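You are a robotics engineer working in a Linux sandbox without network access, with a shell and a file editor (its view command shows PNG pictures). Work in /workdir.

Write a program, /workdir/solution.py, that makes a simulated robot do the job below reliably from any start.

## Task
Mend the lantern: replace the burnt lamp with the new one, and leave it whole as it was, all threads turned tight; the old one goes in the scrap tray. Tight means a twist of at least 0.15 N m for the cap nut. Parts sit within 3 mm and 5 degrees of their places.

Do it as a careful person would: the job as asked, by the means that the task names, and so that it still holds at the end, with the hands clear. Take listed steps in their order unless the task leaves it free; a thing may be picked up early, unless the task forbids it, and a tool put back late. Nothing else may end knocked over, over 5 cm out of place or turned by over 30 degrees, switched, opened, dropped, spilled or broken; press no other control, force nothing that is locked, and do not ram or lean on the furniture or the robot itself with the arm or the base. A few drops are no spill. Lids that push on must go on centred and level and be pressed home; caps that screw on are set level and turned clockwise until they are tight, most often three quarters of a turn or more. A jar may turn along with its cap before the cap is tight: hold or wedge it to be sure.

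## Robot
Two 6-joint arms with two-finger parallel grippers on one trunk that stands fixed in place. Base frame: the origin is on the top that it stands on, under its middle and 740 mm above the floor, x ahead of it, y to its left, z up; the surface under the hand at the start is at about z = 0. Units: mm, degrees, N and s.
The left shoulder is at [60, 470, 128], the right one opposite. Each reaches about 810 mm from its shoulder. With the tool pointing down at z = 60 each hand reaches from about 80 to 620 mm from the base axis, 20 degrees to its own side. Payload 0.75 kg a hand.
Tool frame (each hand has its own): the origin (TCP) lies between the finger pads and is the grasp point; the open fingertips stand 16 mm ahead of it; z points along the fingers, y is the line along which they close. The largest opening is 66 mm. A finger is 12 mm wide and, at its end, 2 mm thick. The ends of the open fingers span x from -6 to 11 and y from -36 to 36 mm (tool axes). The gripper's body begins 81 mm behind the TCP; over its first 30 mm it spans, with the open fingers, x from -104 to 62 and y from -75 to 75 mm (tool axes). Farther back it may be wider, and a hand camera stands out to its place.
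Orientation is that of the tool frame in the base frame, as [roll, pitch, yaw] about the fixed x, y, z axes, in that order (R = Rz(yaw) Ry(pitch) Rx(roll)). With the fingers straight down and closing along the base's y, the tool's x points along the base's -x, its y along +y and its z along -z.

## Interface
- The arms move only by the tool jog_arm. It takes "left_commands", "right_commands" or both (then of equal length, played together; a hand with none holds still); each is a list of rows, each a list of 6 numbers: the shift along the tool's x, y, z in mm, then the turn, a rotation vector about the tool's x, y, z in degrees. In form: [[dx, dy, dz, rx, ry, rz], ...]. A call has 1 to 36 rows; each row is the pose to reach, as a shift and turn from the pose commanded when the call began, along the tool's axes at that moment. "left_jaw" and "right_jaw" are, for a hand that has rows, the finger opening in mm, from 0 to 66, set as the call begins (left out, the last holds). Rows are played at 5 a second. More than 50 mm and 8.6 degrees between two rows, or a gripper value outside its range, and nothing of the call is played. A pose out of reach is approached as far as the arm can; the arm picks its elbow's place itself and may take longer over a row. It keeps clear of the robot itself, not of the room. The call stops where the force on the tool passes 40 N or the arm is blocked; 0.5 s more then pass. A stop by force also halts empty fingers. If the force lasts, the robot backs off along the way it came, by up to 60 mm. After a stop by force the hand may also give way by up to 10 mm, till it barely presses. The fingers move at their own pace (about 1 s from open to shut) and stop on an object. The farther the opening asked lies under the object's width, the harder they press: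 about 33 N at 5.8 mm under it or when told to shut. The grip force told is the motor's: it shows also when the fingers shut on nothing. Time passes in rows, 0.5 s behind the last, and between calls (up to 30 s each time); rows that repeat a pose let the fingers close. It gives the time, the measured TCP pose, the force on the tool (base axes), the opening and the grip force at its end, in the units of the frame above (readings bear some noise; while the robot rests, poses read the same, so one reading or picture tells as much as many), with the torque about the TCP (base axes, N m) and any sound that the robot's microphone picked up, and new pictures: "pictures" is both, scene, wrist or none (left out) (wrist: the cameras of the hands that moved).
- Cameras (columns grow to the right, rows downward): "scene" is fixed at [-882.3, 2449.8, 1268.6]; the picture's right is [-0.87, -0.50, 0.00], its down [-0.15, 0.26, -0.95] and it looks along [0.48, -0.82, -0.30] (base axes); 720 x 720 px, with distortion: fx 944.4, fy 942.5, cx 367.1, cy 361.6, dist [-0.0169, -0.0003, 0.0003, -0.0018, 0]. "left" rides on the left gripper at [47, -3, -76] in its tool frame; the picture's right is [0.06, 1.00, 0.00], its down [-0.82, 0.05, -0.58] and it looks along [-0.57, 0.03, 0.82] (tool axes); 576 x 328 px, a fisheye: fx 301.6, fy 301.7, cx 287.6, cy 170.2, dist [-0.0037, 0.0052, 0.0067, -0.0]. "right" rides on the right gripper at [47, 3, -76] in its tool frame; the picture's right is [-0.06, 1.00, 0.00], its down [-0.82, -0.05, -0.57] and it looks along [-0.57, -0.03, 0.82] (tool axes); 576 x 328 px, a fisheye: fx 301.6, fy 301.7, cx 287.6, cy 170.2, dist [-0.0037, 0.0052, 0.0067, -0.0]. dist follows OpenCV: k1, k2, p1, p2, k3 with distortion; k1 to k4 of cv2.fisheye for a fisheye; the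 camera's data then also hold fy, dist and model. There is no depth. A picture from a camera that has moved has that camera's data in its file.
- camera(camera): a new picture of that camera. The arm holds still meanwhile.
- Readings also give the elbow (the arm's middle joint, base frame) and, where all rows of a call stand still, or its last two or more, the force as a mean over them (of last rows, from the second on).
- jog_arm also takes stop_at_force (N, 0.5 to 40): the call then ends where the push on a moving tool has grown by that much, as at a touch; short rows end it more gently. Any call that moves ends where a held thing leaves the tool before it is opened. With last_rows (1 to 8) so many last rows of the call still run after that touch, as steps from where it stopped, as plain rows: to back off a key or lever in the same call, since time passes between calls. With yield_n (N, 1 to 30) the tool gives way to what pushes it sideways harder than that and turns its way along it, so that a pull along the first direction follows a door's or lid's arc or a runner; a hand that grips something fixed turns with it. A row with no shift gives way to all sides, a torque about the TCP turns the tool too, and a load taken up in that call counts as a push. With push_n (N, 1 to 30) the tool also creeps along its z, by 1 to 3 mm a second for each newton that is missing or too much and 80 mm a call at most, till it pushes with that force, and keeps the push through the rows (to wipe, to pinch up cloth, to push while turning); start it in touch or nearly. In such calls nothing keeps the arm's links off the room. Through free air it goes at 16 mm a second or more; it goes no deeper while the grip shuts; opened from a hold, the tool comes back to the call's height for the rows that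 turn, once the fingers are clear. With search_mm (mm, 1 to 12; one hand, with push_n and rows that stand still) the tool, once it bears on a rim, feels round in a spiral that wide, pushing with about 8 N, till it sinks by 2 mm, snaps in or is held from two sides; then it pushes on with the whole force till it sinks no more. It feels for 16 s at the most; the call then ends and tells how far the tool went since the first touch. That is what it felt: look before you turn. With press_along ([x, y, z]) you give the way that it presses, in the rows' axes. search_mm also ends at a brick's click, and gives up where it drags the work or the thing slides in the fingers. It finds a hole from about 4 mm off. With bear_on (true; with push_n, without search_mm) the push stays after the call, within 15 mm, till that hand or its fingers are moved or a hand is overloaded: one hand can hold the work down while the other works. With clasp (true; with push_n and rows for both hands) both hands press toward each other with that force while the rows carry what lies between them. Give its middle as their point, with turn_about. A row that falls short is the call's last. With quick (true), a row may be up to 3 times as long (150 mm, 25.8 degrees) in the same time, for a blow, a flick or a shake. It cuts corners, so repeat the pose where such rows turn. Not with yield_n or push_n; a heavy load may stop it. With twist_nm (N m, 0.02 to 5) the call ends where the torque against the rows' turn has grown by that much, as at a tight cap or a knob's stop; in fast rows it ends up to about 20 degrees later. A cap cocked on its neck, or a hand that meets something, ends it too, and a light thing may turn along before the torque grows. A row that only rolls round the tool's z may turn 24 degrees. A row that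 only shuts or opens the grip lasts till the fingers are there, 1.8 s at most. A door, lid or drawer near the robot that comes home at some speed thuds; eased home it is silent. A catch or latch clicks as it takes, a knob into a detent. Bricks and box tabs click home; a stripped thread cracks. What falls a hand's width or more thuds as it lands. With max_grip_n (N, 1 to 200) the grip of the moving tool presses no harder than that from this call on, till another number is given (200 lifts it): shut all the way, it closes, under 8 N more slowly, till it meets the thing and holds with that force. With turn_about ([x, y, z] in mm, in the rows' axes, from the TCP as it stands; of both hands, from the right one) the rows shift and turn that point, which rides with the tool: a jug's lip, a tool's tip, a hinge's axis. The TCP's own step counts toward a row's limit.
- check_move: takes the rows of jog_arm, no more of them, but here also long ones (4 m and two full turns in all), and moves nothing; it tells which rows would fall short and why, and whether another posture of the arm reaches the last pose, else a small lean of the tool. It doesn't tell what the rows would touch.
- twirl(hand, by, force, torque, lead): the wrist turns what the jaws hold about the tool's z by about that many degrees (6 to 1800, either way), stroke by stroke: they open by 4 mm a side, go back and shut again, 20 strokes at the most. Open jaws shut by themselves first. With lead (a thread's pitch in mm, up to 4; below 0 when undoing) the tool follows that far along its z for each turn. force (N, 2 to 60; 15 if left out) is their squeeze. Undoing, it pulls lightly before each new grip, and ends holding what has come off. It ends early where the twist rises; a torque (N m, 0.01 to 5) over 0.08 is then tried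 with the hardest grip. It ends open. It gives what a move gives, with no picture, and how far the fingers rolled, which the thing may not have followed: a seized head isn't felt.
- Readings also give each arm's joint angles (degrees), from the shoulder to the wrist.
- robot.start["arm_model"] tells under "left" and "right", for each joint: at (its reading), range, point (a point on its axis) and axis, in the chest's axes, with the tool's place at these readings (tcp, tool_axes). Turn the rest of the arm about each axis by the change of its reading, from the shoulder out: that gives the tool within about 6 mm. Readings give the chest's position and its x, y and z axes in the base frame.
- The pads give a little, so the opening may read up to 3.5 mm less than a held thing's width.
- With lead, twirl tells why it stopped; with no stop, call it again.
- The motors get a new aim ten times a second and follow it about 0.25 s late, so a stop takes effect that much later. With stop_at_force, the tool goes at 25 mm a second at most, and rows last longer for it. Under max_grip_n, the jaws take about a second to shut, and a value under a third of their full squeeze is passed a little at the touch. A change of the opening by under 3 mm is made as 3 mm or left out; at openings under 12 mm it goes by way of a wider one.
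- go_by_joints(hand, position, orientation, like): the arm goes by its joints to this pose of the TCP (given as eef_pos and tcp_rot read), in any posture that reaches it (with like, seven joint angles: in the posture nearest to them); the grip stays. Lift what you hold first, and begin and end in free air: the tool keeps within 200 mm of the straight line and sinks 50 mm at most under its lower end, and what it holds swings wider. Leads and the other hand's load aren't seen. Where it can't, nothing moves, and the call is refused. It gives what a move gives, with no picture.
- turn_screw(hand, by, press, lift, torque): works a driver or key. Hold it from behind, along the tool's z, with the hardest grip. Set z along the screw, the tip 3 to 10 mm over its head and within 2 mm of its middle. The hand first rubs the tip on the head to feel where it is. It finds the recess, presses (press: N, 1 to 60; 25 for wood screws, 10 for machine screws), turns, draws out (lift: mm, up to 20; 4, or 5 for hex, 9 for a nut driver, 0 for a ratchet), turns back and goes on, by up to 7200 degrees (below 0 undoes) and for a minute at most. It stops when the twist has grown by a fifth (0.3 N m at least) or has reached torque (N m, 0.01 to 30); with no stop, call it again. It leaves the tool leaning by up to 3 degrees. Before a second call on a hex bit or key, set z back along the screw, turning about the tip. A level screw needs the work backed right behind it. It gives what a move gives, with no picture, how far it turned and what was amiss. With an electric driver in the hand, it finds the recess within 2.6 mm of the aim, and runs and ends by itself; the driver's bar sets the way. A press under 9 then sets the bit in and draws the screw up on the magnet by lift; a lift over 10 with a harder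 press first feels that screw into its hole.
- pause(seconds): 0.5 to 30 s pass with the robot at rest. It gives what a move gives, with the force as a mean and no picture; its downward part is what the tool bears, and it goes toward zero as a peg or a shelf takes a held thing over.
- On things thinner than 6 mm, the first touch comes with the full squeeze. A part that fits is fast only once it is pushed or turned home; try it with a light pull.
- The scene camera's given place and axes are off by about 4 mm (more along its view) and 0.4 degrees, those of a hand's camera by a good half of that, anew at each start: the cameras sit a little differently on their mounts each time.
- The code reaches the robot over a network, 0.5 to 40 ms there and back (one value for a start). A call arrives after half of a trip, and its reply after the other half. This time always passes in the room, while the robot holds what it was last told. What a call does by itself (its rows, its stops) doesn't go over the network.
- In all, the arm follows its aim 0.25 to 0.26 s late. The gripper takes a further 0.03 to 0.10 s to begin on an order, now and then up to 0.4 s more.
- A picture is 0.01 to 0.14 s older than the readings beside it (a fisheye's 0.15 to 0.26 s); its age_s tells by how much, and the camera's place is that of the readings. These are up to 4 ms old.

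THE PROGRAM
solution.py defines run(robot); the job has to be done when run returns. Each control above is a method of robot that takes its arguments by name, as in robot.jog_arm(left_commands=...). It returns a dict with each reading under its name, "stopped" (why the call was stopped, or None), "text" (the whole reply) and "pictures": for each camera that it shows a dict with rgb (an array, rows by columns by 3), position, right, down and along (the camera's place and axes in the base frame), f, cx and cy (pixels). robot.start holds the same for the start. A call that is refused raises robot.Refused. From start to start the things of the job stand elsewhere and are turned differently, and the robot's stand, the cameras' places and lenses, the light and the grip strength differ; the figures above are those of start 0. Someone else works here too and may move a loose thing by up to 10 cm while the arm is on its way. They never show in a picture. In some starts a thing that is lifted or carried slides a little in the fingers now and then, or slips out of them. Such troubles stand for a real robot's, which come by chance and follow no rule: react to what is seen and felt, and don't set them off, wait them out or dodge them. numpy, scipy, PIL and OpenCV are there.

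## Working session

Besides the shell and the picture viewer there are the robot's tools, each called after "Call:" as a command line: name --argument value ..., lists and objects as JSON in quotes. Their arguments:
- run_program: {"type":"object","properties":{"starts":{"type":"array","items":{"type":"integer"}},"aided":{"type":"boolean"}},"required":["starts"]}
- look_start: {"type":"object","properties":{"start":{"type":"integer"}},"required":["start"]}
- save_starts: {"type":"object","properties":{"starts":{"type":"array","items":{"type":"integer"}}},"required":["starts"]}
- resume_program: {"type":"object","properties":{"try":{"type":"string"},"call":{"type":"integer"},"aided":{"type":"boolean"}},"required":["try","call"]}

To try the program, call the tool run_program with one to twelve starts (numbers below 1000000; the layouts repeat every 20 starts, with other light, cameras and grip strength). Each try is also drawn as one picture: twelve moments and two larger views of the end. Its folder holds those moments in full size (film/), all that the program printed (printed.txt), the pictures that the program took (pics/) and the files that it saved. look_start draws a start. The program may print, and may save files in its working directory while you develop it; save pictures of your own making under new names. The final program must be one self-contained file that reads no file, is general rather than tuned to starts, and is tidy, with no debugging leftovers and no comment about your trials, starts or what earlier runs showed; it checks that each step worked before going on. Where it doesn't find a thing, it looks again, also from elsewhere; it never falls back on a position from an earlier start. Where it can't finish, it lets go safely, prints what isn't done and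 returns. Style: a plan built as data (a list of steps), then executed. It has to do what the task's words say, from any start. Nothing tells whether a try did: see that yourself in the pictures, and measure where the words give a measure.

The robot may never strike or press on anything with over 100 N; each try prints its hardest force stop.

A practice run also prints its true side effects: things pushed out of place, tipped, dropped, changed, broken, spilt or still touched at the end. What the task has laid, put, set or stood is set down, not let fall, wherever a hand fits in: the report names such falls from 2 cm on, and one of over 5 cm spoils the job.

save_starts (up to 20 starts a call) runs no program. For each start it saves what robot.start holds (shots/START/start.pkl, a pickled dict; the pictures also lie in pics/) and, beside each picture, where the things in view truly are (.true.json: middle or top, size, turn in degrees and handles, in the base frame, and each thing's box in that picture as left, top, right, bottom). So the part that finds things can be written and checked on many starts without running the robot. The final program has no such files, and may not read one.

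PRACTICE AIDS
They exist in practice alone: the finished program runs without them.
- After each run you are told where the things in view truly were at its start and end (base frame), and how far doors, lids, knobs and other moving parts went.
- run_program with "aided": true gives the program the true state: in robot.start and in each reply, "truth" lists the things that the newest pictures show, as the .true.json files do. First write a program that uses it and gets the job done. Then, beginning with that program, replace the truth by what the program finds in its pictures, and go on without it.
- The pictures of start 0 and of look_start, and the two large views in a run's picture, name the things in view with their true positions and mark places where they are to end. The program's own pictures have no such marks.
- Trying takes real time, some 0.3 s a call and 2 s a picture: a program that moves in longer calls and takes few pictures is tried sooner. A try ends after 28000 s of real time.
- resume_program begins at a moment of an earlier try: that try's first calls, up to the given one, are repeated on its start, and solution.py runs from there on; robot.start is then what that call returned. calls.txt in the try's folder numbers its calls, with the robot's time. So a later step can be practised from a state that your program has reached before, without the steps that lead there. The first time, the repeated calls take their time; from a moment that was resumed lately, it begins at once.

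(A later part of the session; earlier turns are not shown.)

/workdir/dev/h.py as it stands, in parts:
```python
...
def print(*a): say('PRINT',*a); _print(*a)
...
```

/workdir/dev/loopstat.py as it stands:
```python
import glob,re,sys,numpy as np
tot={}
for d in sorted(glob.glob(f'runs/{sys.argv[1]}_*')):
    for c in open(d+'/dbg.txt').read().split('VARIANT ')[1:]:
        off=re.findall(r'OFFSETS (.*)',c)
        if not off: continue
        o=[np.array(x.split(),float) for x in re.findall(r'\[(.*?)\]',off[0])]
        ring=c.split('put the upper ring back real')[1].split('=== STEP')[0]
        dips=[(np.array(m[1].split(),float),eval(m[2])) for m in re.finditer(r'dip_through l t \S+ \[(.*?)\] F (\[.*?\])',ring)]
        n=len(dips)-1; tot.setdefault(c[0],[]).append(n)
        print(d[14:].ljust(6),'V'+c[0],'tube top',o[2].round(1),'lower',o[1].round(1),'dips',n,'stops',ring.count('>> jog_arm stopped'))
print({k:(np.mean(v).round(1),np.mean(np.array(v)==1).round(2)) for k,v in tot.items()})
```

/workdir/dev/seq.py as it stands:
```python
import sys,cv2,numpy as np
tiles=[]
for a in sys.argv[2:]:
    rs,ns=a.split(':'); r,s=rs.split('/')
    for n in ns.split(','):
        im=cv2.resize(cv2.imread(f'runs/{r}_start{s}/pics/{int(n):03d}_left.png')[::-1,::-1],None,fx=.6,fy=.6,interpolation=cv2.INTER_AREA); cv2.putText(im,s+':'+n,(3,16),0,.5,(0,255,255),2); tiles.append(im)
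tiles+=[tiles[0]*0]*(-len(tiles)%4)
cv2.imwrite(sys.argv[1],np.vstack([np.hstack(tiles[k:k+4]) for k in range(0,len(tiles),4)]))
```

Call:
run_program --starts '[100,105,107,37,6116,12122]' --aided true

```text
start 100: the program ran to its end; ended at 924 s after 639 calls; force stops 1, the hardest at 48 N; side effects: none; picture: runs/038_start100/film.png
truly, at the start (base frame, mm): louvre ring middle [290.0, 110.0, 65.0], turned -90.0 degrees; louvre ring middle [290.0, 110.0, 93.0], turned -90.0 degrees; lantern hood middle [290.0, 110.0, 126.0], turned -90.0 degrees; new lamp middle [235.0, -15.0, 51.0], turned -90.0 degrees; cap nut middle [290.0, 158.0, 126.0], turned -90.0 degrees; cap nut middle [290.0, 62.0, 126.0], turned -90.0 degrees; scrap tray top [148.0, -47.0, 13.0], turned 82.0 degrees; lantern base middle [290.0, 110.0, 70.0], turned -90.0 degrees; lantern repair board middle [350.0, 110.0, 13.0], turned -90.0 degrees; lantern leaflet middle [624.0, 51.0, 133.0], turned -89.0 degrees; scrap tray middle [146.0, -47.0, 23.0], turned 82.0 degrees
truly, at the end (base frame, mm): louvre ring middle [309.0, 112.0, 120.0], turned -114.0 degrees; louvre ring middle [397.0, 287.0, 98.0], turned -89.0 degrees; lantern hood middle [398.0, 441.0, 120.0], turned -151.0 degrees; new lamp middle [382.0, 44.0, 64.0], turned 37.0 degrees; cap nut middle [235.0, 245.0, 85.0], turned -120.0 degrees; cap nut middle [234.0, 298.0, 91.0], turned -115.0 degrees; burnt lamp middle [97.0, -66.0, 24.0], turned -18.0 degrees; scrap tray top [141.0, -51.0, 30.0], turned 83.0 degrees; lantern base middle [308.0, 112.0, 125.0], turned -114.0 degrees; lantern repair board middle [350.0, 107.0, 59.0], turned -90.0 degrees; scrap tray middle [137.0, -52.0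, 40.0], turned 83.0 degrees
push the new lamp in: the left arm stopped: stopped in row 3 (left hand): the force on the tool passed its limit at 48 N (the readings are from after the stop); the commanded pose is now the measured one
push the new lamp in: the new lamp has been moved
push the new lamp in: the new lamp has been moved
push the new lamp in: the new lamp has been moved
push the new lamp in: the new lamp has been moved
push the new lamp in: the new lamp has been moved
push the new lamp in: the new lamp has been moved
push the new lamp in: the new lamp has been moved
Not done from 10

start 105: the program ran to its end; ended at 1975 s after 1451 calls; force stops 0; side effects: none; picture: runs/038_start105/film.png
truly, at the start (base frame, mm): louvre ring middle [290.0, 60.0, 65.0], turned -90.0 degrees; louvre ring middle [290.0, 60.0, 93.0], turned -90.0 degrees; lantern hood middle [290.0, 60.0, 126.0], turned -90.0 degrees; new lamp middle [235.0, -65.0, 51.0], turned -90.0 degrees; cap nut middle [290.0, 108.0, 126.0], turned -90.0 degrees; cap nut middle [290.0, 12.0, 126.0], turned -90.0 degrees; scrap tray top [265.0, -200.0, 18.0], turned -90.0 degrees; lantern base middle [290.0, 60.0, 70.0], turned -90.0 degrees; scrap tray middle [265.0, -200.0, 28.0], turned -90.0 degrees; lantern repair board middle [350.0, 60.0, 13.0], turned -90.0 degrees; lantern leaflet middle [620.0, 60.0, 133.0], turned -90.0 degrees
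truly, at the end (base frame, mm): louvre ring middle [290.0, 61.0, 65.0], turned -90.0 degrees; louvre ring middle [289.0, 61.0, 93.0], turned -90.0 degrees; lantern hood middle [289.0, 61.0, 126.0], turned -90.0 degrees; cap nut middle [289.0, 109.0, 126.0], turned -157.0 degrees; cap nut middle [289.0, 13.0, 126.0], turned -129.0 degrees; burnt lamp middle [269.0, -209.0, 30.0], turned -149.0 degrees; scrap tray top [265.0, -200.0, 18.0], turned -90.0 degrees; lantern base middle [289.0, 61.0, 70.0], turned -90.0 degrees; scrap tray middle [265.0, -200.0, 28.0], turned -90.0 degrees; lantern repair board middle [350.0, 60.0, 13.0], turned -90.0 degrees; lantern leaflet middle [620.0, 60.0, 133.0], turned -90.0 degrees
put the upper ring back: the upper ring has been moved
done

start 107: the program ran to its end; ended at 1939 s after 1424 calls; force stops 0; side effects: none; picture: runs/038_start107/film.png
truly, at the start (base frame, mm): louvre ring middle [290.0, 60.0, 65.0], turned -90.0 degrees; louvre ring middle [290.0, 60.0, 93.0], turned -90.0 degrees; lantern hood middle [290.0, 60.0, 126.0], turned -90.0 degrees; new lamp middle [235.0, -65.0, 51.0], turned -90.0 degrees; cap nut middle [290.0, 108.0, 126.0], turned -90.0 degrees; cap nut middle [290.0, 12.0, 126.0], turned -90.0 degrees; scrap tray top [265.0, -200.0, 18.0], turned -90.0 degrees; lantern base middle [290.0, 60.0, 70.0], turned -90.0 degrees; scrap tray middle [265.0, -200.0, 28.0], turned -90.0 degrees; lantern repair board middle [350.0, 60.0, 13.0], turned -90.0 degrees; lantern leaflet middle [620.0, 60.0, 133.0], turned -90.0 degrees
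truly, at the end (base frame, mm): louvre ring middle [289.0, 61.0, 65.0], turned -90.0 degrees; louvre ring middle [290.0, 61.0, 93.0], turned -90.0 degrees; lantern hood middle [290.0, 61.0, 126.0], turned -90.0 degrees; cap nut middle [289.0, 109.0, 126.0], turned -141.0 degrees; cap nut middle [289.0, 13.0, 126.0], turned -154.0 degrees; burnt lamp middle [267.0, -206.0, 30.0], turned -149.0 degrees; scrap tray top [265.0, -200.0, 18.0], turned -90.0 degrees; lantern base middle [289.0, 61.0, 70.0], turned -90.0 degrees; scrap tray middle [265.0, -200.0, 28.0], turned -90.0 degrees; lantern repair board middle [350.0, 60.0, 13.0], turned -90.0 degrees
put the tube back: the tube has been moved
done

start 37: the program ran to its end; ended at 1847 s after 1338 calls; force stops 0; side effects: none; picture: runs/038_start37/film.png
truly, at the start (base frame, mm): louvre ring middle [290.0, 110.0, 65.0], turned -90.0 degrees; louvre ring middle [290.0, 110.0, 93.0], turned -90.0 degrees; lantern hood middle [290.0, 110.0, 126.0], turned -90.0 degrees; new lamp middle [235.0, -15.0, 51.0], turned -90.0 degrees; cap nut middle [290.0, 158.0, 126.0], turned -90.0 degrees; cap nut middle [290.0, 62.0, 126.0], turned -90.0 degrees; scrap tray top [265.0, -150.0, 18.0], turned -90.0 degrees; lantern base middle [290.0, 110.0, 70.0], turned -90.0 degrees; scrap tray middle [265.0, -150.0, 28.0], turned -90.0 degrees; lantern repair board middle [350.0, 110.0, 13.0], turned -90.0 degrees; lantern leaflet middle [620.0, 110.0, 133.0], turned -90.0 degrees
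truly, at the end (base frame, mm): louvre ring middle [289.0, 110.0, 65.0], turned -90.0 degrees; louvre ring middle [289.0, 110.0, 93.0], turned -90.0 degrees; lantern hood middle [288.0, 111.0, 126.0], turned -90.0 degrees; cap nut middle [289.0, 159.0, 126.0], turned -120.0 degrees; cap nut middle [289.0, 63.0, 126.0], turned -159.0 degrees; burnt lamp middle [274.0, -158.0, 30.0], turned -151.0 degrees; scrap tray top [265.0, -150.0, 18.0], turned -90.0 degrees; lantern base middle [289.0, 111.0, 70.0], turned -90.0 degrees; scrap tray middle [265.0, -150.0, 28.0], turned -90.0 degrees; lantern repair board middle [350.0, 110.0, 13.0], turned -90.0 degrees
done

start 6116: the program ran to its end; ended at 2193 s after 1666 calls; force stops 0; side effects: none; picture: runs/038_start6116/film.png
truly, at the start (base frame, mm): louvre ring middle [290.0, 110.0, 65.0], turned -90.0 degrees; louvre ring middle [290.0, 110.0, 93.0], turned -90.0 degrees; lantern hood middle [290.0, 110.0, 126.0], turned -90.0 degrees; new lamp middle [235.0, -15.0, 51.0], turned -90.0 degrees; cap nut middle [290.0, 158.0, 126.0], turned -90.0 degrees; cap nut middle [290.0, 62.0, 126.0], turned -90.0 degrees; scrap tray top [265.0, -150.0, 18.0], turned -90.0 degrees; lantern base middle [290.0, 110.0, 70.0], turned -90.0 degrees; scrap tray middle [265.0, -150.0, 28.0], turned -90.0 degrees; lantern repair board middle [350.0, 110.0, 13.0], turned -90.0 degrees; lantern leaflet middle [620.0, 110.0, 133.0], turned -90.0 degrees
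truly, at the end (base frame, mm): louvre ring middle [289.0, 111.0, 65.0], turned -90.0 degrees; louvre ring middle [290.0, 110.0, 93.0], turned -90.0 degrees; lantern hood middle [290.0, 110.0, 126.0], turned -90.0 degrees; cap nut middle [290.0, 158.0, 126.0], turned -154.0 degrees; cap nut middle [289.0, 62.0, 126.0], turned -158.0 degrees; burnt lamp middle [267.0, -160.0, 30.0], turned -151.0 degrees; scrap tray top [265.0, -150.0, 18.0], turned -90.0 degrees; lantern base middle [289.0, 110.0, 70.0], turned -90.0 degrees; scrap tray middle [265.0, -150.0, 28.0], turned -90.0 degrees; lantern repair board middle [350.0, 110.0, 13.0], turned -90.0 degrees; lantern leaflet middle [620.0, 110.0, 133.0], turned -90.0 degrees
put the upper ring back: the upper ring has been moved
put the upper ring back: the tube is not in the upper ring
done

start 12122: the program ran to its end; ended at 1897 s after 1404 calls; force stops 0; side effects: none; picture: runs/038_start12122/film.png
truly, at the start (base frame, mm): louvre ring middle [290.0, 110.0, 65.0], turned -90.0 degrees; louvre ring middle [290.0, 110.0, 93.0], turned -90.0 degrees; lantern hood middle [290.0, 110.0, 126.0], turned -90.0 degrees; new lamp middle [235.0, -15.0, 51.0], turned -90.0 degrees; cap nut middle [290.0, 158.0, 126.0], turned -90.0 degrees; cap nut middle [290.0, 62.0, 126.0], turned -90.0 degrees; scrap tray top [265.0, -150.0, 18.0], turned -90.0 degrees; scrap tray middle [265.0, -150.0, 28.0], turned -90.0 degrees; lantern base middle [290.0, 110.0, 70.0], turned -90.0 degrees; lantern repair board middle [350.0, 110.0, 13.0], turned -90.0 degrees; lantern leaflet middle [622.0, 86.0, 133.0], turned -90.0 degrees
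truly, at the end (base frame, mm): louvre ring middle [289.0, 111.0, 65.0], turned -90.0 degrees; louvre ring middle [290.0, 111.0, 93.0], turned -90.0 degrees; lantern hood middle [289.0, 111.0, 126.0], turned -90.0 degrees; cap nut middle [289.0, 159.0, 126.0], turned -138.0 degrees; cap nut middle [289.0, 63.0, 126.0], turned -140.0 degrees; burnt lamp middle [269.0, -156.0, 30.0], turned -150.0 degrees; scrap tray top [265.0, -150.0, 18.0], turned -90.0 degrees; lantern base middle [289.0, 111.0, 70.0], turned -90.0 degrees; scrap tray middle [265.0, -150.0, 28.0], turned -90.0 degrees; lantern repair board middle [350.0, 110.0, 13.0], turned -90.0 degrees
put the upper ring back: the upper ring has been moved
done
```

```bash
cd /workdir; python3 dev/loopstat.py 038; n=$(grep -n "STEP 10" runs/038_start100/dbg.txt | cut -d: -f1); tail -n +$n runs/038_start100/dbg.txt | head -60 | cut -c1-170
```

```text
105    V0 tube top [ 0.2 -0.3] lower [ 0.5 -0.1] dips 1 stops 0
105    V1 tube top [-0.2  0.1] lower [-0.5 -0.3] dips 1 stops 0
105    V0 tube top [1.8 0.2] lower [ 0.4 -0.2] dips 1 stops 0
105    V1 tube top [0.4 0.8] lower [ 0.4 -0.1] dips 1 stops 0
107    V0 tube top [ 1.1 -0.2] lower [ 0.5 -0.2] dips 1 stops 0
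107    V1 tube top [1.4 0.6] lower [ 0.4 -0.2] dips 1 stops 0
107    V0 tube top [ 0.5 -0.6] lower [-0.3 -0.2] dips 1 stops 0
107    V1 tube top [ 0.8 -0.8] lower [-0.2 -0.5] dips 1 stops 0
12122  V0 tube top [1.6 0.3] lower [0.4 0.1] dips 1 stops 0
12122  V1 tube top [0.4 0.8] lower [ 0.8 -0.2] dips 3 stops 0
12122  V0 tube top [0.1 0.2] lower [ 0.1 -0.2] dips 1 stops 0
12122  V1 tube top [-0.2  0.9] lower [ 0.1 -0.6] dips 1 stops 0
37     V0 tube top [ 0.  -0.2] lower [-0.1 -0.7] dips 1 stops 0
37     V1 tube top [-0.6  0.7] lower [-0.3 -0.6] dips 1 stops 0
37     V0 tube top [-0.4 -1.4] lower [-0.4 -0.5] dips 1 stops 0
37     V1 tube top [-0.3  0.5] lower [-0.2 -0.6] dips 1 stops 0
6116   V0 tube top [ 1.4 -0.1] lower [ 0.  -0.5] dips 1 stops 0
6116   V1 tube top [0.8 0.7] lower [-0.1 -0.2] dips 3 stops 0
6116   V0 tube top [ 0.5 -0.8] lower [-0.  0.] dips 1 stops 0
6116   V1 tube top [-0.1  0.3] lower [-0.3 -0.4] dips 9 stops 0
{'0': (np.float64(1.0), np.float64(1.0)), '1': (np.float64(2.2), np.float64(0.7))}
#381 === STEP 10 push the new lamp in real 969 cpu 32
#382 travel l t 602.4 [ -1.6  17.4 161.2   0.4   0.1 -90.1] F [2.4, -4.1, 1.5] Tz 0.01 w 65.5 0.2 q6 -37
#384 look 67 l [ 0.1 -0.   0.  -0.   0.   0. ] board 0.74
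#384       base 0.78 [-0.5  0.6  0.1  0.2 -0.1 -0.2] TRUE-me [ 0.3 -0.4 -0.1] tilt 0
#384       lower ring 0.90 [-0.5  0.7 45.   0.1  0.1  0.2] TRUE-me [0.5 0.3 0.5] tilt 0
#386 travel l t 606.1 [ -56.7 -114.8  165.    -0.     0.1  -90.3] F [-2.3, 7.5, -2.2] Tz -0.03 w 65.5 0.1 q6 -23
#388 look 68 l [ 0. -0. -0.  0.  0.  0.] board 0.72
#388 look 69 l [ 0. -0.  0. -0. -0. -0.] 
#388       new lamp 0.87 [ -55.  -124.5   19.3   -0.1   -0.3    0. ] TRUE-me [ 0.  -0.3  0.2] tilt 0
#391 travel l t 608.8 [ -55.2 -128.6  128.3   -0.2   -0.1  -90.3] F [-2.6, 6.3, -1.6] Tz 0.01 w 33.5 0.0 q6 -23
#393 look 70 l [ 0.  -0.  -0.1 -0.  -0.   0. ] board 0.70
#393       new lamp 0.89 [ -54.8 -124.4   19.3   -0.1   -0.6    0. ] TRUE-me [-0.1 -0.3  0.2] tilt 0
#394 travel l t 611.3 [ -55.8 -127.5  106.2    0.1   -0.8  -90.2] F [-2.0, 5.7, -1.4] Tz -0.03 w 33.5 0.0 q6 -23
#395 travel l t 613.8 [ -55.3 -127.9   84.3    0.1   -0.7  -90.2] F [0.6, -2.3, 0.2] Tz 0.0 w 33.5 0.0 q6 -23
#401 settle 6 [-0.1  0.3 -0.5  0.  -0.4  0. ]
#402 grip l t 623.1 [ -55.2 -127.1   85.1   -0.1   -0.9  -90. ] F [-3.6, 9.1, 0.4] Tz -0.04 w 21.5 33.0 q6 -22
#403 travel l t 625.1 [ -56.1 -125.9   98.6   -0.    -1.3  -89.9] F [-2.1, 5.0, -3.4] Tz 0.03 w 21.5 33.1 q6 -22
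#405 look 71 l [ 0. -0.  0. -0. -0. -0.] 
#405       new lamp 0.73 [ -55.9 -122.6   33.7   -0.1   -1.2    0.1] TRUE-me [-0.  -0.8 -0.2] tilt 0
#405    grip [  2.1   0.1  -0.9  -0.1   0.1 -90. ]
#407 travel l t 629.7 [ -1.7  -1.4 122.9   0.1   0.  -90.2] F [3.8, -6.1, 0.7] Tz 0.03 w 21.5 32.6 q6 -36
#409 look 72 l [ 0. -0. -0.  0.  0.  0.] 
#409       new lamp 0.67 [-2.   0.4 57.7  0.3  0.4 -0.3] TRUE-me [-0.2 -0.6 -0.2] tilt 1
#409    grip [  2.1   0.1  -0.8  -0.4  -0.2 -90. ]
#410 travel l t 632.1 [ -1.5  -1.3 111.7   0.1  -0.4 -90.3] F [-0.1, 0.6, -1.0] Tz 0.02 w 21.5 32.7 q6 -35
#421 settle 11 [ 0.3  0.3  0.  -0.2  0.1 -0.1]
#422 dip_through l t 648.5 [ -0.7  -1.3 102.8   0.3  -0.9 -90.2] F [-3.4, 3.0, 1.2] Tz -0.03 w 21.5 33.3 q6 -35
#423 travel l t 649.8 [ -0.4  -1.4 100.1  -0.1  -0.4 -90.3] F [2.6, -1.8, 6.1] Tz 0.02 w 21.5 33.0 q6 -35
#424 ease_to l t 650.9 [ -0.4  -1.4 100.2  -0.   -0.3 -90.1] F [2.3, -2.8, 6.1] Tz 0.0 w 21.5 32.8 q6 -35
#425 ease_to l t 652.0 [ -0.3  -1.3 100.2  -0.1  -0.3 -90.1] F [1.1, -0.3, 9.7] Tz -0.01 w 21.5 32.8 q6 -35
#426    >> jog_arm stops so far: 1, the hardest at 48 N | stopped in row 3 (left hand): the force on the tool passed its limit at 48 N (the readings are from after the st
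#426 PRINT push the new lamp in: the left arm stopped: stopped in row 3 (left hand): the force on the tool passed its limit at 48 N (the readings are from after the stop)
#427    >> jog_arm stops so far: 1, the hardest at 48 N
#427 ease_to l t 654.7 [ -0.5 -10.9 129.5  -2.1   4.  -90.2] F [-3.1, 4.2, 9.9] Tz 0.0 w 21.6 32.3 q6 -35
#428    >> jog_arm stops so far: 1, the hardest at 48 N
#428 travel l t 656.6 [ -1.4  -8.7 139.3  -1.5   3.  -90. ] F [0.6, -1.1, 1.1] Tz 0.02 w 21.6 33.0 q6 -35
#429    >> jog_arm stops so far: 1, the hardest at 48 N
#430 look 73 l [ 0.  0. -0. -0.  0.  0.] 
#430       new lamp 0.06 [  0.1 -10.5  74.   -1.4   3.4  -0.1] TRUE-me [-0.3  5.6 15.6] tilt 5
#430 look 74 l [-0.  0. -0. -0.  0.  0.] 
#430       new lamp 0.09 [ 0.1 -2.3 73.5 -1.1 -3.9  0.1] TRUE-me [-0.6  1.5 16.1] tilt 5
#430 look 75 l [ 0. -0. -0.  0.  0.  0.] 
#430       new lamp 0.08 [ -0.  -18.4  75.3  -1.4  10.5  -0.3] TRUE-me [-0.2  9.6 14.8] tilt 5
#430 look 76 l [ 0. -0. -0.  0.  0.  0.] 
#430       new lamp 0.10 [  0.2 -11.   70.   -0.9   2.1  -0.1] TRUE-me [-0.7  6.9 19.5] tilt 5
#430 look 77 l [-0. -0.  0.  0. -0. -0.] 
#430       new lamp 0.03 [  0.1 -10.4  80.3  -1.    2.8  -0.1] TRUE-me [-0.5  5.9  9.2] tilt 5
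#430 look 78 l [-0.  0. -0. -0. -0. -0.] 
#430       new lamp 0.12 [  0.7 -10.8  62.5  -0.6   3.2  -0.1] TRUE-me [-1.4  6.1 27. ] tilt 5
#430    grip [  2.1   0.1  -0.8  -0.4  -0.2 -90. ]
#432    >> jog_arm stops so far: 1, the hardest at 48 N
#432 travel l t 661.5 [148.8  50.5 113.3  -1.    0.7 -90.4] F [-2.7, -1.1, 16.8] Tz 0.0 w 21.5 33.2 q6 -54
#433    >> jog_arm stops so far: 1, the hardest at 48 N
#434 look 79 l [ 0. -0.  0.  0.  0.  0.] 
#434       new lamp 0.14 [149.3  51.2  48.5  -1.1   1.   -0.5] TRUE-me [-0.7  6.2 17. ] tilt 26
#434 look 80 l [ 0.  0.  0. -0.  0.  0.] 
#434       new lamp 0.26 [147.9  60.5  48.4  -0.1  -7.3  -0.3] TRUE-me [ 0.2  1.5 17.4] tilt 26
#434 look 81 l [ 0.  0. -0. -0.  0.  0.] 
#434       new lamp 0.13 [149.6  43.9  48.9  -0.5   7.5  -0.6] TRUE-me [-1.3 10.  16.8] tilt 26
#434 look 82 l [-0. -0.  0.  0. -0. -0.] 
```

View /workdir/runs/038_start100/film.png

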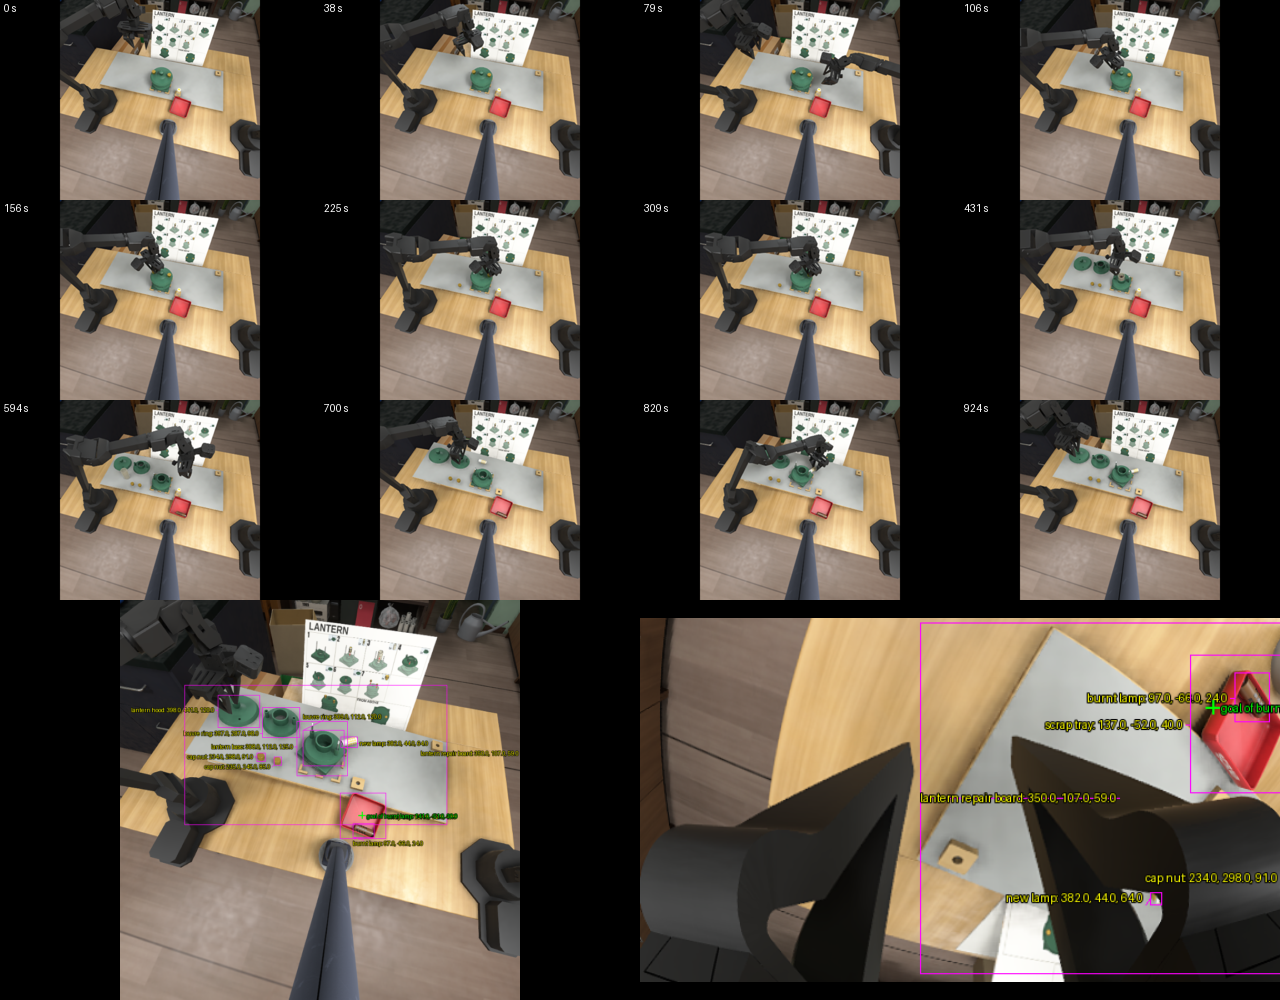

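```bash
cd /workdir && python3 - <<'EOF'
import pickle
L=pickle.load(open('runs/038_start100/log.pkl','rb'))
for i,(n,k,r) in enumerate(L,1):
    if r.get('truth') and 270<i<450:
        print(i,r['time_s'],[(t['name'][:12],t['centre'],t['tilt']) for t in r['truth'] if ('tube' in t['name'] or 'board' in t['name']) and 'centre' in t])
for i in (424,425,426,427):
    n,k,r=L[i-1]; print(i,{a:b for a,b in k.items()}); print(r['text'][:900].replace('\n',' | '))
EOF
n=$(grep -n "STEP 8" runs/038_start100/dbg.txt | cut -d: -f1); tail -n +$n runs/038_start100/dbg.txt | head -32 | grep -v "look" | cut -c1-150
```

```text
#265 === STEP 8 take the tube out real 721 cpu 26
#266 travel l t 431.3 [ -0.5  20.6 164.6  -0.5  -0.4 -90.2] F [-4.6, 7.2, -4.1] Tz -0.03 w 64.9 0.1 q6 -37
#268       base 0.82 [-0.2  0.3  0.1  0.1  0.  -0.1] TRUE-me [ 0.  -0.3 -0.1] tilt 0
#268       lower ring 0.90 [-0.1  0.2 45.   0.   0.  -0.2] TRUE-me [ 0.1 -0.2  0.5] tilt 0
#268       burnt lamp 0.44 [ 0.   0.3 33.6  0.   0.   0. ] TRUE-me [-0.  -0.3 -0.1] tilt 0
#268       tube 0.89 [-0.4  0.4 40.7  0.4 -0.1 -0. ] TRUE-me [ 0.1 -0.3 -0.2] tilt 0
#270 travel l t 434.2 [ -0.9  -0.8 148.1   0.4  -0.5 -90.1] F [-2.0, 2.8, -1.5] Tz 0.0 w 55.0 0.0 q6 -36
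#271 travel l t 435.8 [ -0.   -2.1 126.9   0.4  -0.5 -90.1] F [4.3, -5.3, 0.2] Tz 0.03 w 55.0 0.0 q6 -36
#272 travel l t 438.1 [ -0.1  -2.7 104.9   0.6  -0.5 -90.1] F [4.9, -5.3, 1.1] Tz 0.02 w 55.0 0.1 q6 -36
#282 settle 10 [ 0.6  0.6  0.  -0.1 -0.4 -0. ]
#283 grip l t 452.9 [ -0.8  -2.5 107.6   0.4  -0.5 -90.1] F [2.1, -3.0, 3.4] Tz -0.01 w 42.8 33.3 q6 -35
#284 travel l t 456.7 [ -1.5  -3.  157.5   0.4  -1.  -90. ] F [0.7, -0.7, -2.7] Tz 0.0 w 42.8 32.7 q6 -35
#286       tube 0.81 [-1.7  0.5 90.5  0.2 -0.8  0. ] TRUE-me [-0.4 -0.  -1. ] tilt 0
#286    grip [  2.7   0.    0.2  -0.2   0.2 -90.1]
#288 travel l t 462.0 [ -1.6 260.9 104.1   0.6  -0.1 -90.3] F [4.9, -2.0, 0.8] Tz -0.05 w 42.8 32.9 q6 -70
#290       tube 0.71 [ -2.2 263.3  36.9   0.3   0.3  -0.2] TRUE-me [-0.  -0.5 -0.4] tilt 0
#290    grip [  2.7  -0.1   0.2  -0.4   0.3 -90.1]
#291 travel l t 465.6 [ -1.7 260.4  81.9   0.6  -0.1 -89.9] F [-2.5, -0.4, 13.3] Tz 0.04 w 42.8 33.2 q6 -69
#292 ease_to l t 466.7 [ -0.8 258.7  81.7   0.2  -0.  -90.4] F [3.0, 0.1, -2.7] Tz 0.02 w 42.8 32.8 q6 -69
#293 grip l t 468.0 [ -0.6 258.3  81.9   0.1   0.  -90.3] F [0.3, -0.8, -2.6] Tz -0.05 w 53.8 0.0 q6 -69
#295 travel l t 469.8 [ -0.1 257.  112.8  -0.6   0.4 -90.5] F [-0.4, 0.1, -2.3] Tz 0.0 w 53.8 0.1 q6 -69
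#297 travel l t 471.6 [ -4.5 277.2 162.5  -0.    0.2 -90.2] F [-1.3, 0.9, -4.2] Tz 0.05 w 65.8 0.1 q6 -73
#299       tube 0.82 [ -0.4 260.9  14.1   0.1  -0.1  -0. ] TRUE-me [0.4 0.2 0.4] tilt 0
#299 === STEP 9 lay the burnt lamp in the scrap tray real 774 cpu 28
#301 travel l t 477.4 [ -38.5 -149.3  230.3   -0.4   24.2  -90.2] F [-4.3, 10.0, -4.8] Tz 0.02 w 65.8 0.0 q6 -28
#305 travel l t 481.6 [ -59.9  -82.8  225.7    9.5   11.3 -129.9] F [0.6, -1.2, -2.5] Tz 0.09 w 65.8 0.0 q6 -69Traceback (most recent call last):
  File "<stdin>", line 5, in <module>
KeyError: 'time_s'
```

```bash
cd /workdir && cp dev/bak031/solution.py solution.py; python3 - <<'EOF'
import pickle
L=pickle.load(open('runs/038_start100/log.pkl','rb'))
for i,(n,k,r) in enumerate(L,1):
    if r.get('truth') and 290<i<445:
        print(i,[(t['name'][:12],t['centre'],t['tilt']) for t in r['truth'] if ('tube' in t['name'] or 'board' in t['name']) and 'centre' in t])
for i in (425,426):
    n,k,r=L[i-1]; print(i,[round(x,1) for x in k['left_commands'][-1]]); print(r['text'][:700].replace('\n',' | '))
EOF
ls runs/038_start100/film; python3 dev/seq.py tmp/b.png 038/100:299,409,430,434
```

```text
299 [('lens tube', [290.0, 371.0, 50.0], 0), ('lantern repa', [350.0, 110.0, 13.0], 0)]
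303 [('lantern repa', [350.0, 110.0, 13.0], 0)]
307 [('lantern repa', [350.0, 110.0, 13.0], 0)]
310 [('lantern repa', [350.0, 110.0, 13.0], 0)]
314 [('lens tube', [290.0, 371.0, 50.0], 0), ('lantern repa', [350.0, 110.0, 13.0], 0)]
317 [('lantern repa', [350.0, 110.0, 13.0], 0)]
351 [('lantern repa', [350.0, 110.0, 13.0], 0)]
356 [('lantern repa', [350.0, 110.0, 13.0], 0)]
360 [('lantern repa', [350.0, 110.0, 13.0], 0)]
364 [('lantern repa', [350.0, 110.0, 13.0], 0)]
368 [('lantern repa', [350.0, 110.0, 13.0], 0)]
377 [('lantern repa', [350.0, 110.0, 13.0], 0)]
381 [('lantern repa', [350.0, 110.0, 13.0], 0)]
384 [('lantern repa', [350.0, 110.0, 13.0], 0)]
388 [('lantern repa', [350.0, 110.0, 13.0], 0)]
393 [('lantern repa', [350.0, 110.0, 13.0], 0)]
405 [('lantern repa', [350.0, 110.0, 13.0], 0)]
409 [('lantern repa', [350.0, 110.0, 13.0], 0)]
430 [('lantern repa', [350.0, 106.0, 59.0], 6)]
434 [('lantern repa', [351.0, 106.0, 59.0], 6)]
442 [('lantern repa', [349.0, 107.0, 59.0], 6)]
425 [1.5, -1.2, 5.2, 0.6, 0.6, -0.1]
time_s: 652.0 | left_eef_pos: [295.4, 116.5, 100.0] | left_tcp_rot: [-179.3, -3.1, 87.4] | left_contact_force: [1.1, -0.3, 9.7] | left_torque: [0.06, 0.07, -0.01] | left_grip_width: 21.5 | left_finger_force: 32.8 | left_joint angles: [56.9, 18.2, 0.0, 90.2, -1.3, 74.5, -35.4] | left_elbow: [142.1, 344.0, 393.9] | right_eef_pos: [244.0, -384.2, 261.3] | right_tcp_rot: [174.5, 2.4, -151.8] | right_contact_force: [-0.2, 0.5, 0.5] | right_torque: [0.03, -0.02, 0.0] | right_grip_width: 30.0 | right_finger_force: 0.1 | right_joint angles: [19.3, -30.3, 0.0, 112.1, 5.9, 96.7, -8.2] | right_elbow: [-35.0, -503.1, 417.2] | left joints allow a turn about the tool's z of: [140.0, -210.0] | chest position: [-0.1, 0.1, 128.0] | chest axes: [
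426 [1.6, -1.2, 5.1, 0.4, 0.7, 0.0]
time_s: 653.5 | left_eef_pos: [295.0, 107.2, 128.4] | left_tcp_rot: [178.5, 1.1, 87.1] | left_contact_force: [-2.3, 2.6, 9.0] | left_torque: [-0.08, 0.12, -0.08] | left_grip_width: 21.6 | left_finger_force: 33.0 | left_joint angles: [57.4, 15.0, 0.0, 89.3, -0.7, 73.9, -35.4] | left_elbow: [133.1, 355.9, 402.2] | right_eef_pos: [244.0, -384.2, 261.2] | right_tcp_rot: [174.5, 2.4, -151.8] | right_contact_force: [-0.3, -0.3, -0.3] | right_torque: [-0.03, 0.02, 0.0] | right_grip_width: 30.0 | right_finger_force: 0.1 | right_joint angles: [19.3, -30.3, 0.0, 112.1, 5.9, 96.7, -8.2] | right_elbow: [-35.0, -503.1, 417.2] | left joints allow a turn about the tool's z of: [140.0, -210.0] | chest position: [-0.1, 0.1, 128.0] | chest axes: 
00_0s.png
01_38s.png
02_79s.png
03_106s.png
04_156s.png
05_225s.png
06_309s.png
07_431s.png
08_594s.png
09_700s.png
10_820s.png
11_924s.png[ WARN:0@0.009] global loadsave.cpp:275 findDecoder imread_('runs/038_start100/pics/299_left.png'): can't open/read file: check file path/integrity
Traceback (most recent call last):
  File "/workdir/dev/seq.py", line 6, in <module>
    im=cv2.resize(cv2.imread(f'runs/{r}_start{s}/pics/{int(n):03d}_left.png')[::-1,::-1],None,fx=.6,fy=.6,interpolation=cv2.INTER_AREA); cv2.putText(im,s+':'+n,(3,16),0,.5,(0,255,255),2); tiles.append(im)
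                  ~~~~~~~~~~~~~~~~~~~~~~~~~~~~~~~~~~~~~~~~~~~~~~~~~~~~~~~~~~~^^^^^^^^^^^
TypeError: 'NoneType' object is not subscriptable
```

```bash
cd /workdir && md5sum solution.py && python3 - <<'EOF'
import cv2,numpy as np
d='runs/038_start100/'
a=[cv2.imread(d+'film/'+n) for n in ('08_594s.png','09_700s.png')]
print(a[0].shape)
h,w=a[0].shape[:2]
top=np.hstack([cv2.resize(x[int(.17*h):int(.55*h),int(.08*w):int(.72*w)],(576,342)) for x in a])
b=np.hstack([cv2.imread(d+'p%04d.png'%n)[::-1,::-1] for n in (299,409)])
cv2.imwrite('tmp/b.png',np.vstack([top,b]))
EOF
```

```text
a311fae9666d9ee115f464975b2e204d  solution.py
(400, 640, 3)
```

View /workdir/tmp/b.png

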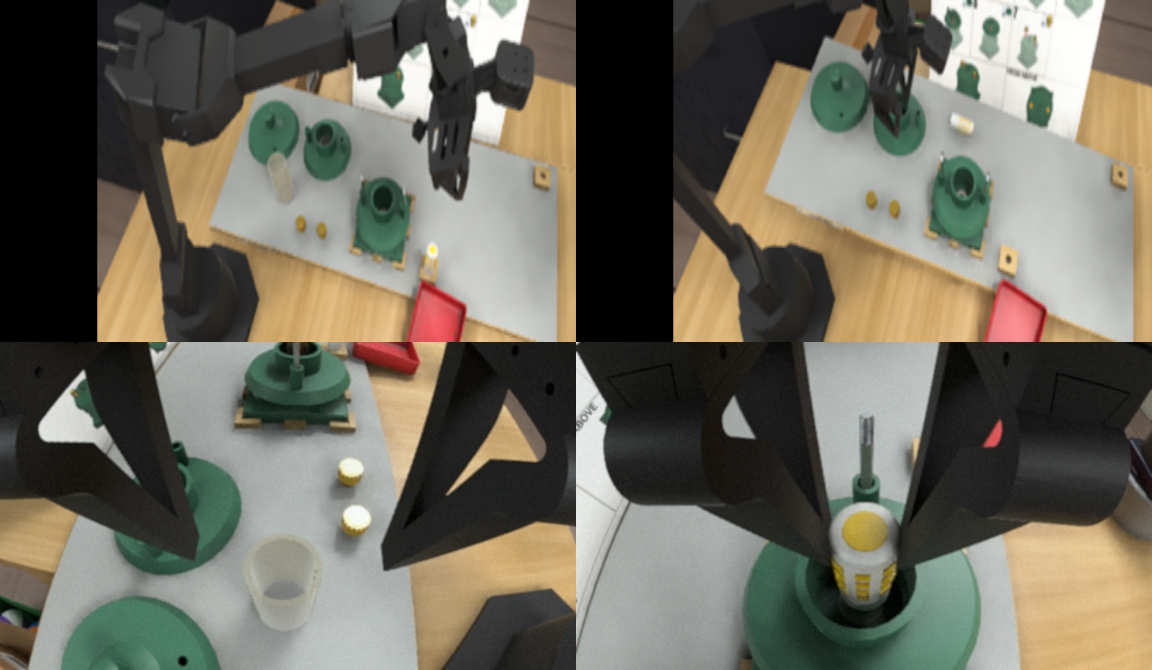

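```bash
cd /workdir; python3 - <<'EOF'
import pickle,glob
n=0
for f in sorted(glob.glob('runs/0[23]*/log.pkl')):
    try: L=pickle.load(open(f,'rb'))
    except Exception as e: continue
    B=[(i,t) for i,e in enumerate(L,1) if len(e)==3 and isinstance(e[2],dict) and e[2].get('truth') for t in e[2]['truth'] if 'board' in t['name'] and 'centre' in t]
    if not B: continue
    n+=1
    bad=[(i,t['centre'],t['tilt']) for i,t in B if t['tilt']>0 or abs(t['centre'][2]-13)>1 or abs(t['centre'][0]-B[0][1]['centre'][0])>1.5 or abs(t['centre'][1]-B[0][1]['centre'][1])>1.5]
    if bad: print(f,bad[0],len(bad))
print(n)
EOF
grep -l "hardest at" runs/0[23]*/dbg.txt | while read f; do echo $f $(grep -o "passed its limit at [0-9]* N" $f | sort -u | tr '\n' ' '); done
```

```text
runs/038_start100/log.pkl (430, [350.0, 106.0, 59.0], 6) 45
79
runs/025_start3/dbg.txt passed its limit at 122 N
runs/029_start39/dbg.txt passed its limit at 40 N
runs/033_start37/dbg.txt passed its limit at 40 N
runs/038_start100/dbg.txt passed its limit at 48 N
```

```bash
cd /workdir && n=$(grep -n "tube is not in" runs/038_start6116/dbg.txt | cut -d: -f1); sed -n "$((n-26)),$((n+14))p" runs/038_start6116/dbg.txt | grep -v "look\|  base\|lower ring" | cut -c1-150
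```

```text
#1128 dip_through l t 1498.5 [  0.   -0.9 144.5   0.6  -1.3 -90.5] F [-1.5, 3.0, 0.4] Tz 0.01 w 54.1 32.8 q6 -31
#1130       upper ring 0.88 [ -0.1   1.8 107.6   0.3  -1.1  -0.5] TRUE-me [-0.  -0.4 -0.1] tilt 1
#1130       upper ring 0.88 [ -0.1   1.8 107.6   0.3  -1.1  -0.5] TRUE-me [-0.  -0.4 -0.1] tilt 1
#1130    grip [  2.1   0.1  -0.2  -0.2   0.3 -90. ]
#1131 travel l t 1500.6 [ -0.5  -0.9 137.8   0.5  -0.7 -90.3] F [0.7, 0.5, -2.2] Tz -0.01 w 54.1 33.0 q6 -31
#1143 settle 12 [-0.2  0.6 -2.8  0.  -0.5 -0.1]
#1144 dip_through l t 1518.1 [ -0.5  -0.9 127.6   0.6  -1.5 -90.2] F [-1.0, 2.7, 1.0] Tz -0.01 w 54.1 32.9 q6 -31
#1145 travel l t 1520.4 [  0.   -1.6 109.9   0.3  -0.3 -90.3] F [1.9, -3.7, 8.1] Tz -0.07 w 54.1 32.9 q6 -31
#1146 ease_to l t 1521.5 [ -0.1  -1.4 109.8   0.1  -0.1 -90.3] F [-1.8, 2.0, 2.4] Tz 0.01 w 54.1 32.5 q6 -31
#1147 ease_to l t 1522.6 [ -0.1  -1.3 109.8   0.1  -0.2 -90.3] F [-1.1, 2.0, -1.6] Tz 0.02 w 54.1 32.6 q6 -31
#1148 grip l t 1523.9 [  0.9  -2.  109.7  -0.2   0.1 -90.4] F [0.7, -0.9, -0.3] Tz -0.02 w 64.9 0.1 q6 -31
#1150 travel l t 1525.7 [  0.8  -1.7 137.4  -0.3  -0.  -90.5] F [1.6, -1.8, 0.0] Tz 0.0 w 64.9 0.0 q6 -31
#1151 travel l t 1527.2 [  1.3  17.7 160.9   0.   -0.3 -90.2] F [5.9, -8.0, 0.5] Tz 0.0 w 64.9 0.0 q6 -33
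#1153       new lamp 0.83 [-0.4  0.7 33.6  0.  -0.  -0.2] TRUE-me [ 0.4 -0.6 -0.1] tilt 0
#1153       tube 0.64 [-1.7  1.7 41.   0.8 -0.4 -0. ] TRUE-me [ 0.2 -0.5 -0.5] tilt 0
#1153       upper ring 0.90 [-0.3  0.7 73.2  0.3  0.  -0.3] TRUE-me [ 0.2 -0.7  0.3] tilt 0
#1154 travel l t 1529.5 [ -0.9  20.  163.6   0.2  -0.4 -90.1] F [-0.7, 0.3, -1.6] Tz 0.02 w 64.9 0.0 q6 -33
#1156       new lamp 0.95 [-0.5  0.6 33.5  0.  -0.1 -0.2] TRUE-me [ 0.4 -0.5 -0. ] tilt 0
#1156       tube 0.65 [-2.4  2.5 39.4  1.5 -2.6 -0.1] TRUE-me [0.5 0.1 1.2] tilt 0
#1156       upper ring 0.91 [-0.4  0.6 73.3  0.2  0.  -0.3] TRUE-me [ 0.3 -0.6  0.2] tilt 0
#1156 PRINT put the upper ring back: the tube is not in the upper ring
#1157 ease_to l t 1531.9 [ -0.5  19.6 163.5   0.   -0.2 -90.1] F [3.2, -4.9, 2.3] Tz -0.03 w 64.9 0.0 q6 -33
#1158 ease_to l t 1533.0 [ -0.6  19.6 163.5   0.   -0.2 -90.1] F [3.1, -3.5, 2.4] Tz 0.02 w 64.9 0.1 q6 -33
#1160 travel l t 1534.7 [ -0.1  19.8 187.7   0.1  -0.6 -90.3] F [2.8, -3.6, 1.1] Tz 0.01 w 64.9 0.0 q6 -33
#1161 travel l t 1535.9 [ -0.4  19.4 164.1   0.1  -0.4 -90.3] F [2.8, -4.5, 0.4] Tz -0.02 w 64.9 0.0 q6 -33
#1163       new lamp 0.87 [-0.4  0.5 33.5  0.  -0.1 -0.2] TRUE-me [ 0.4 -0.5 -0. ] tilt 0
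#1163       tube 0.62 [-3.2  3.7 38.9  2.4 -4.1 -0.1] TRUE-me [ 0.7 -0.2  1.7] tilt 0
#1163       upper ring 0.92 [-0.3  0.5 73.2  0.2  0.  -0.3] TRUE-me [ 0.2 -0.5  0.3] tilt 0
#1164 travel l t 1538.2 [ -0.3  19.2 164.    0.   -0.2 -90. ] F [2.4, -4.2, 1.4] Tz 0.03 w 64.9 0.0 q6 -33
#1166       new lamp 0.79 [-0.4  0.5 33.5  0.  -0.1 -0.2] TRUE-me [ 0.3 -0.5 -0. ] tilt 0
#1166       tube 0.67 [-3.2  3.9 38.9  2.4 -4.1 -0.1] TRUE-me [ 0.7 -0.3  1.7] tilt 0
```

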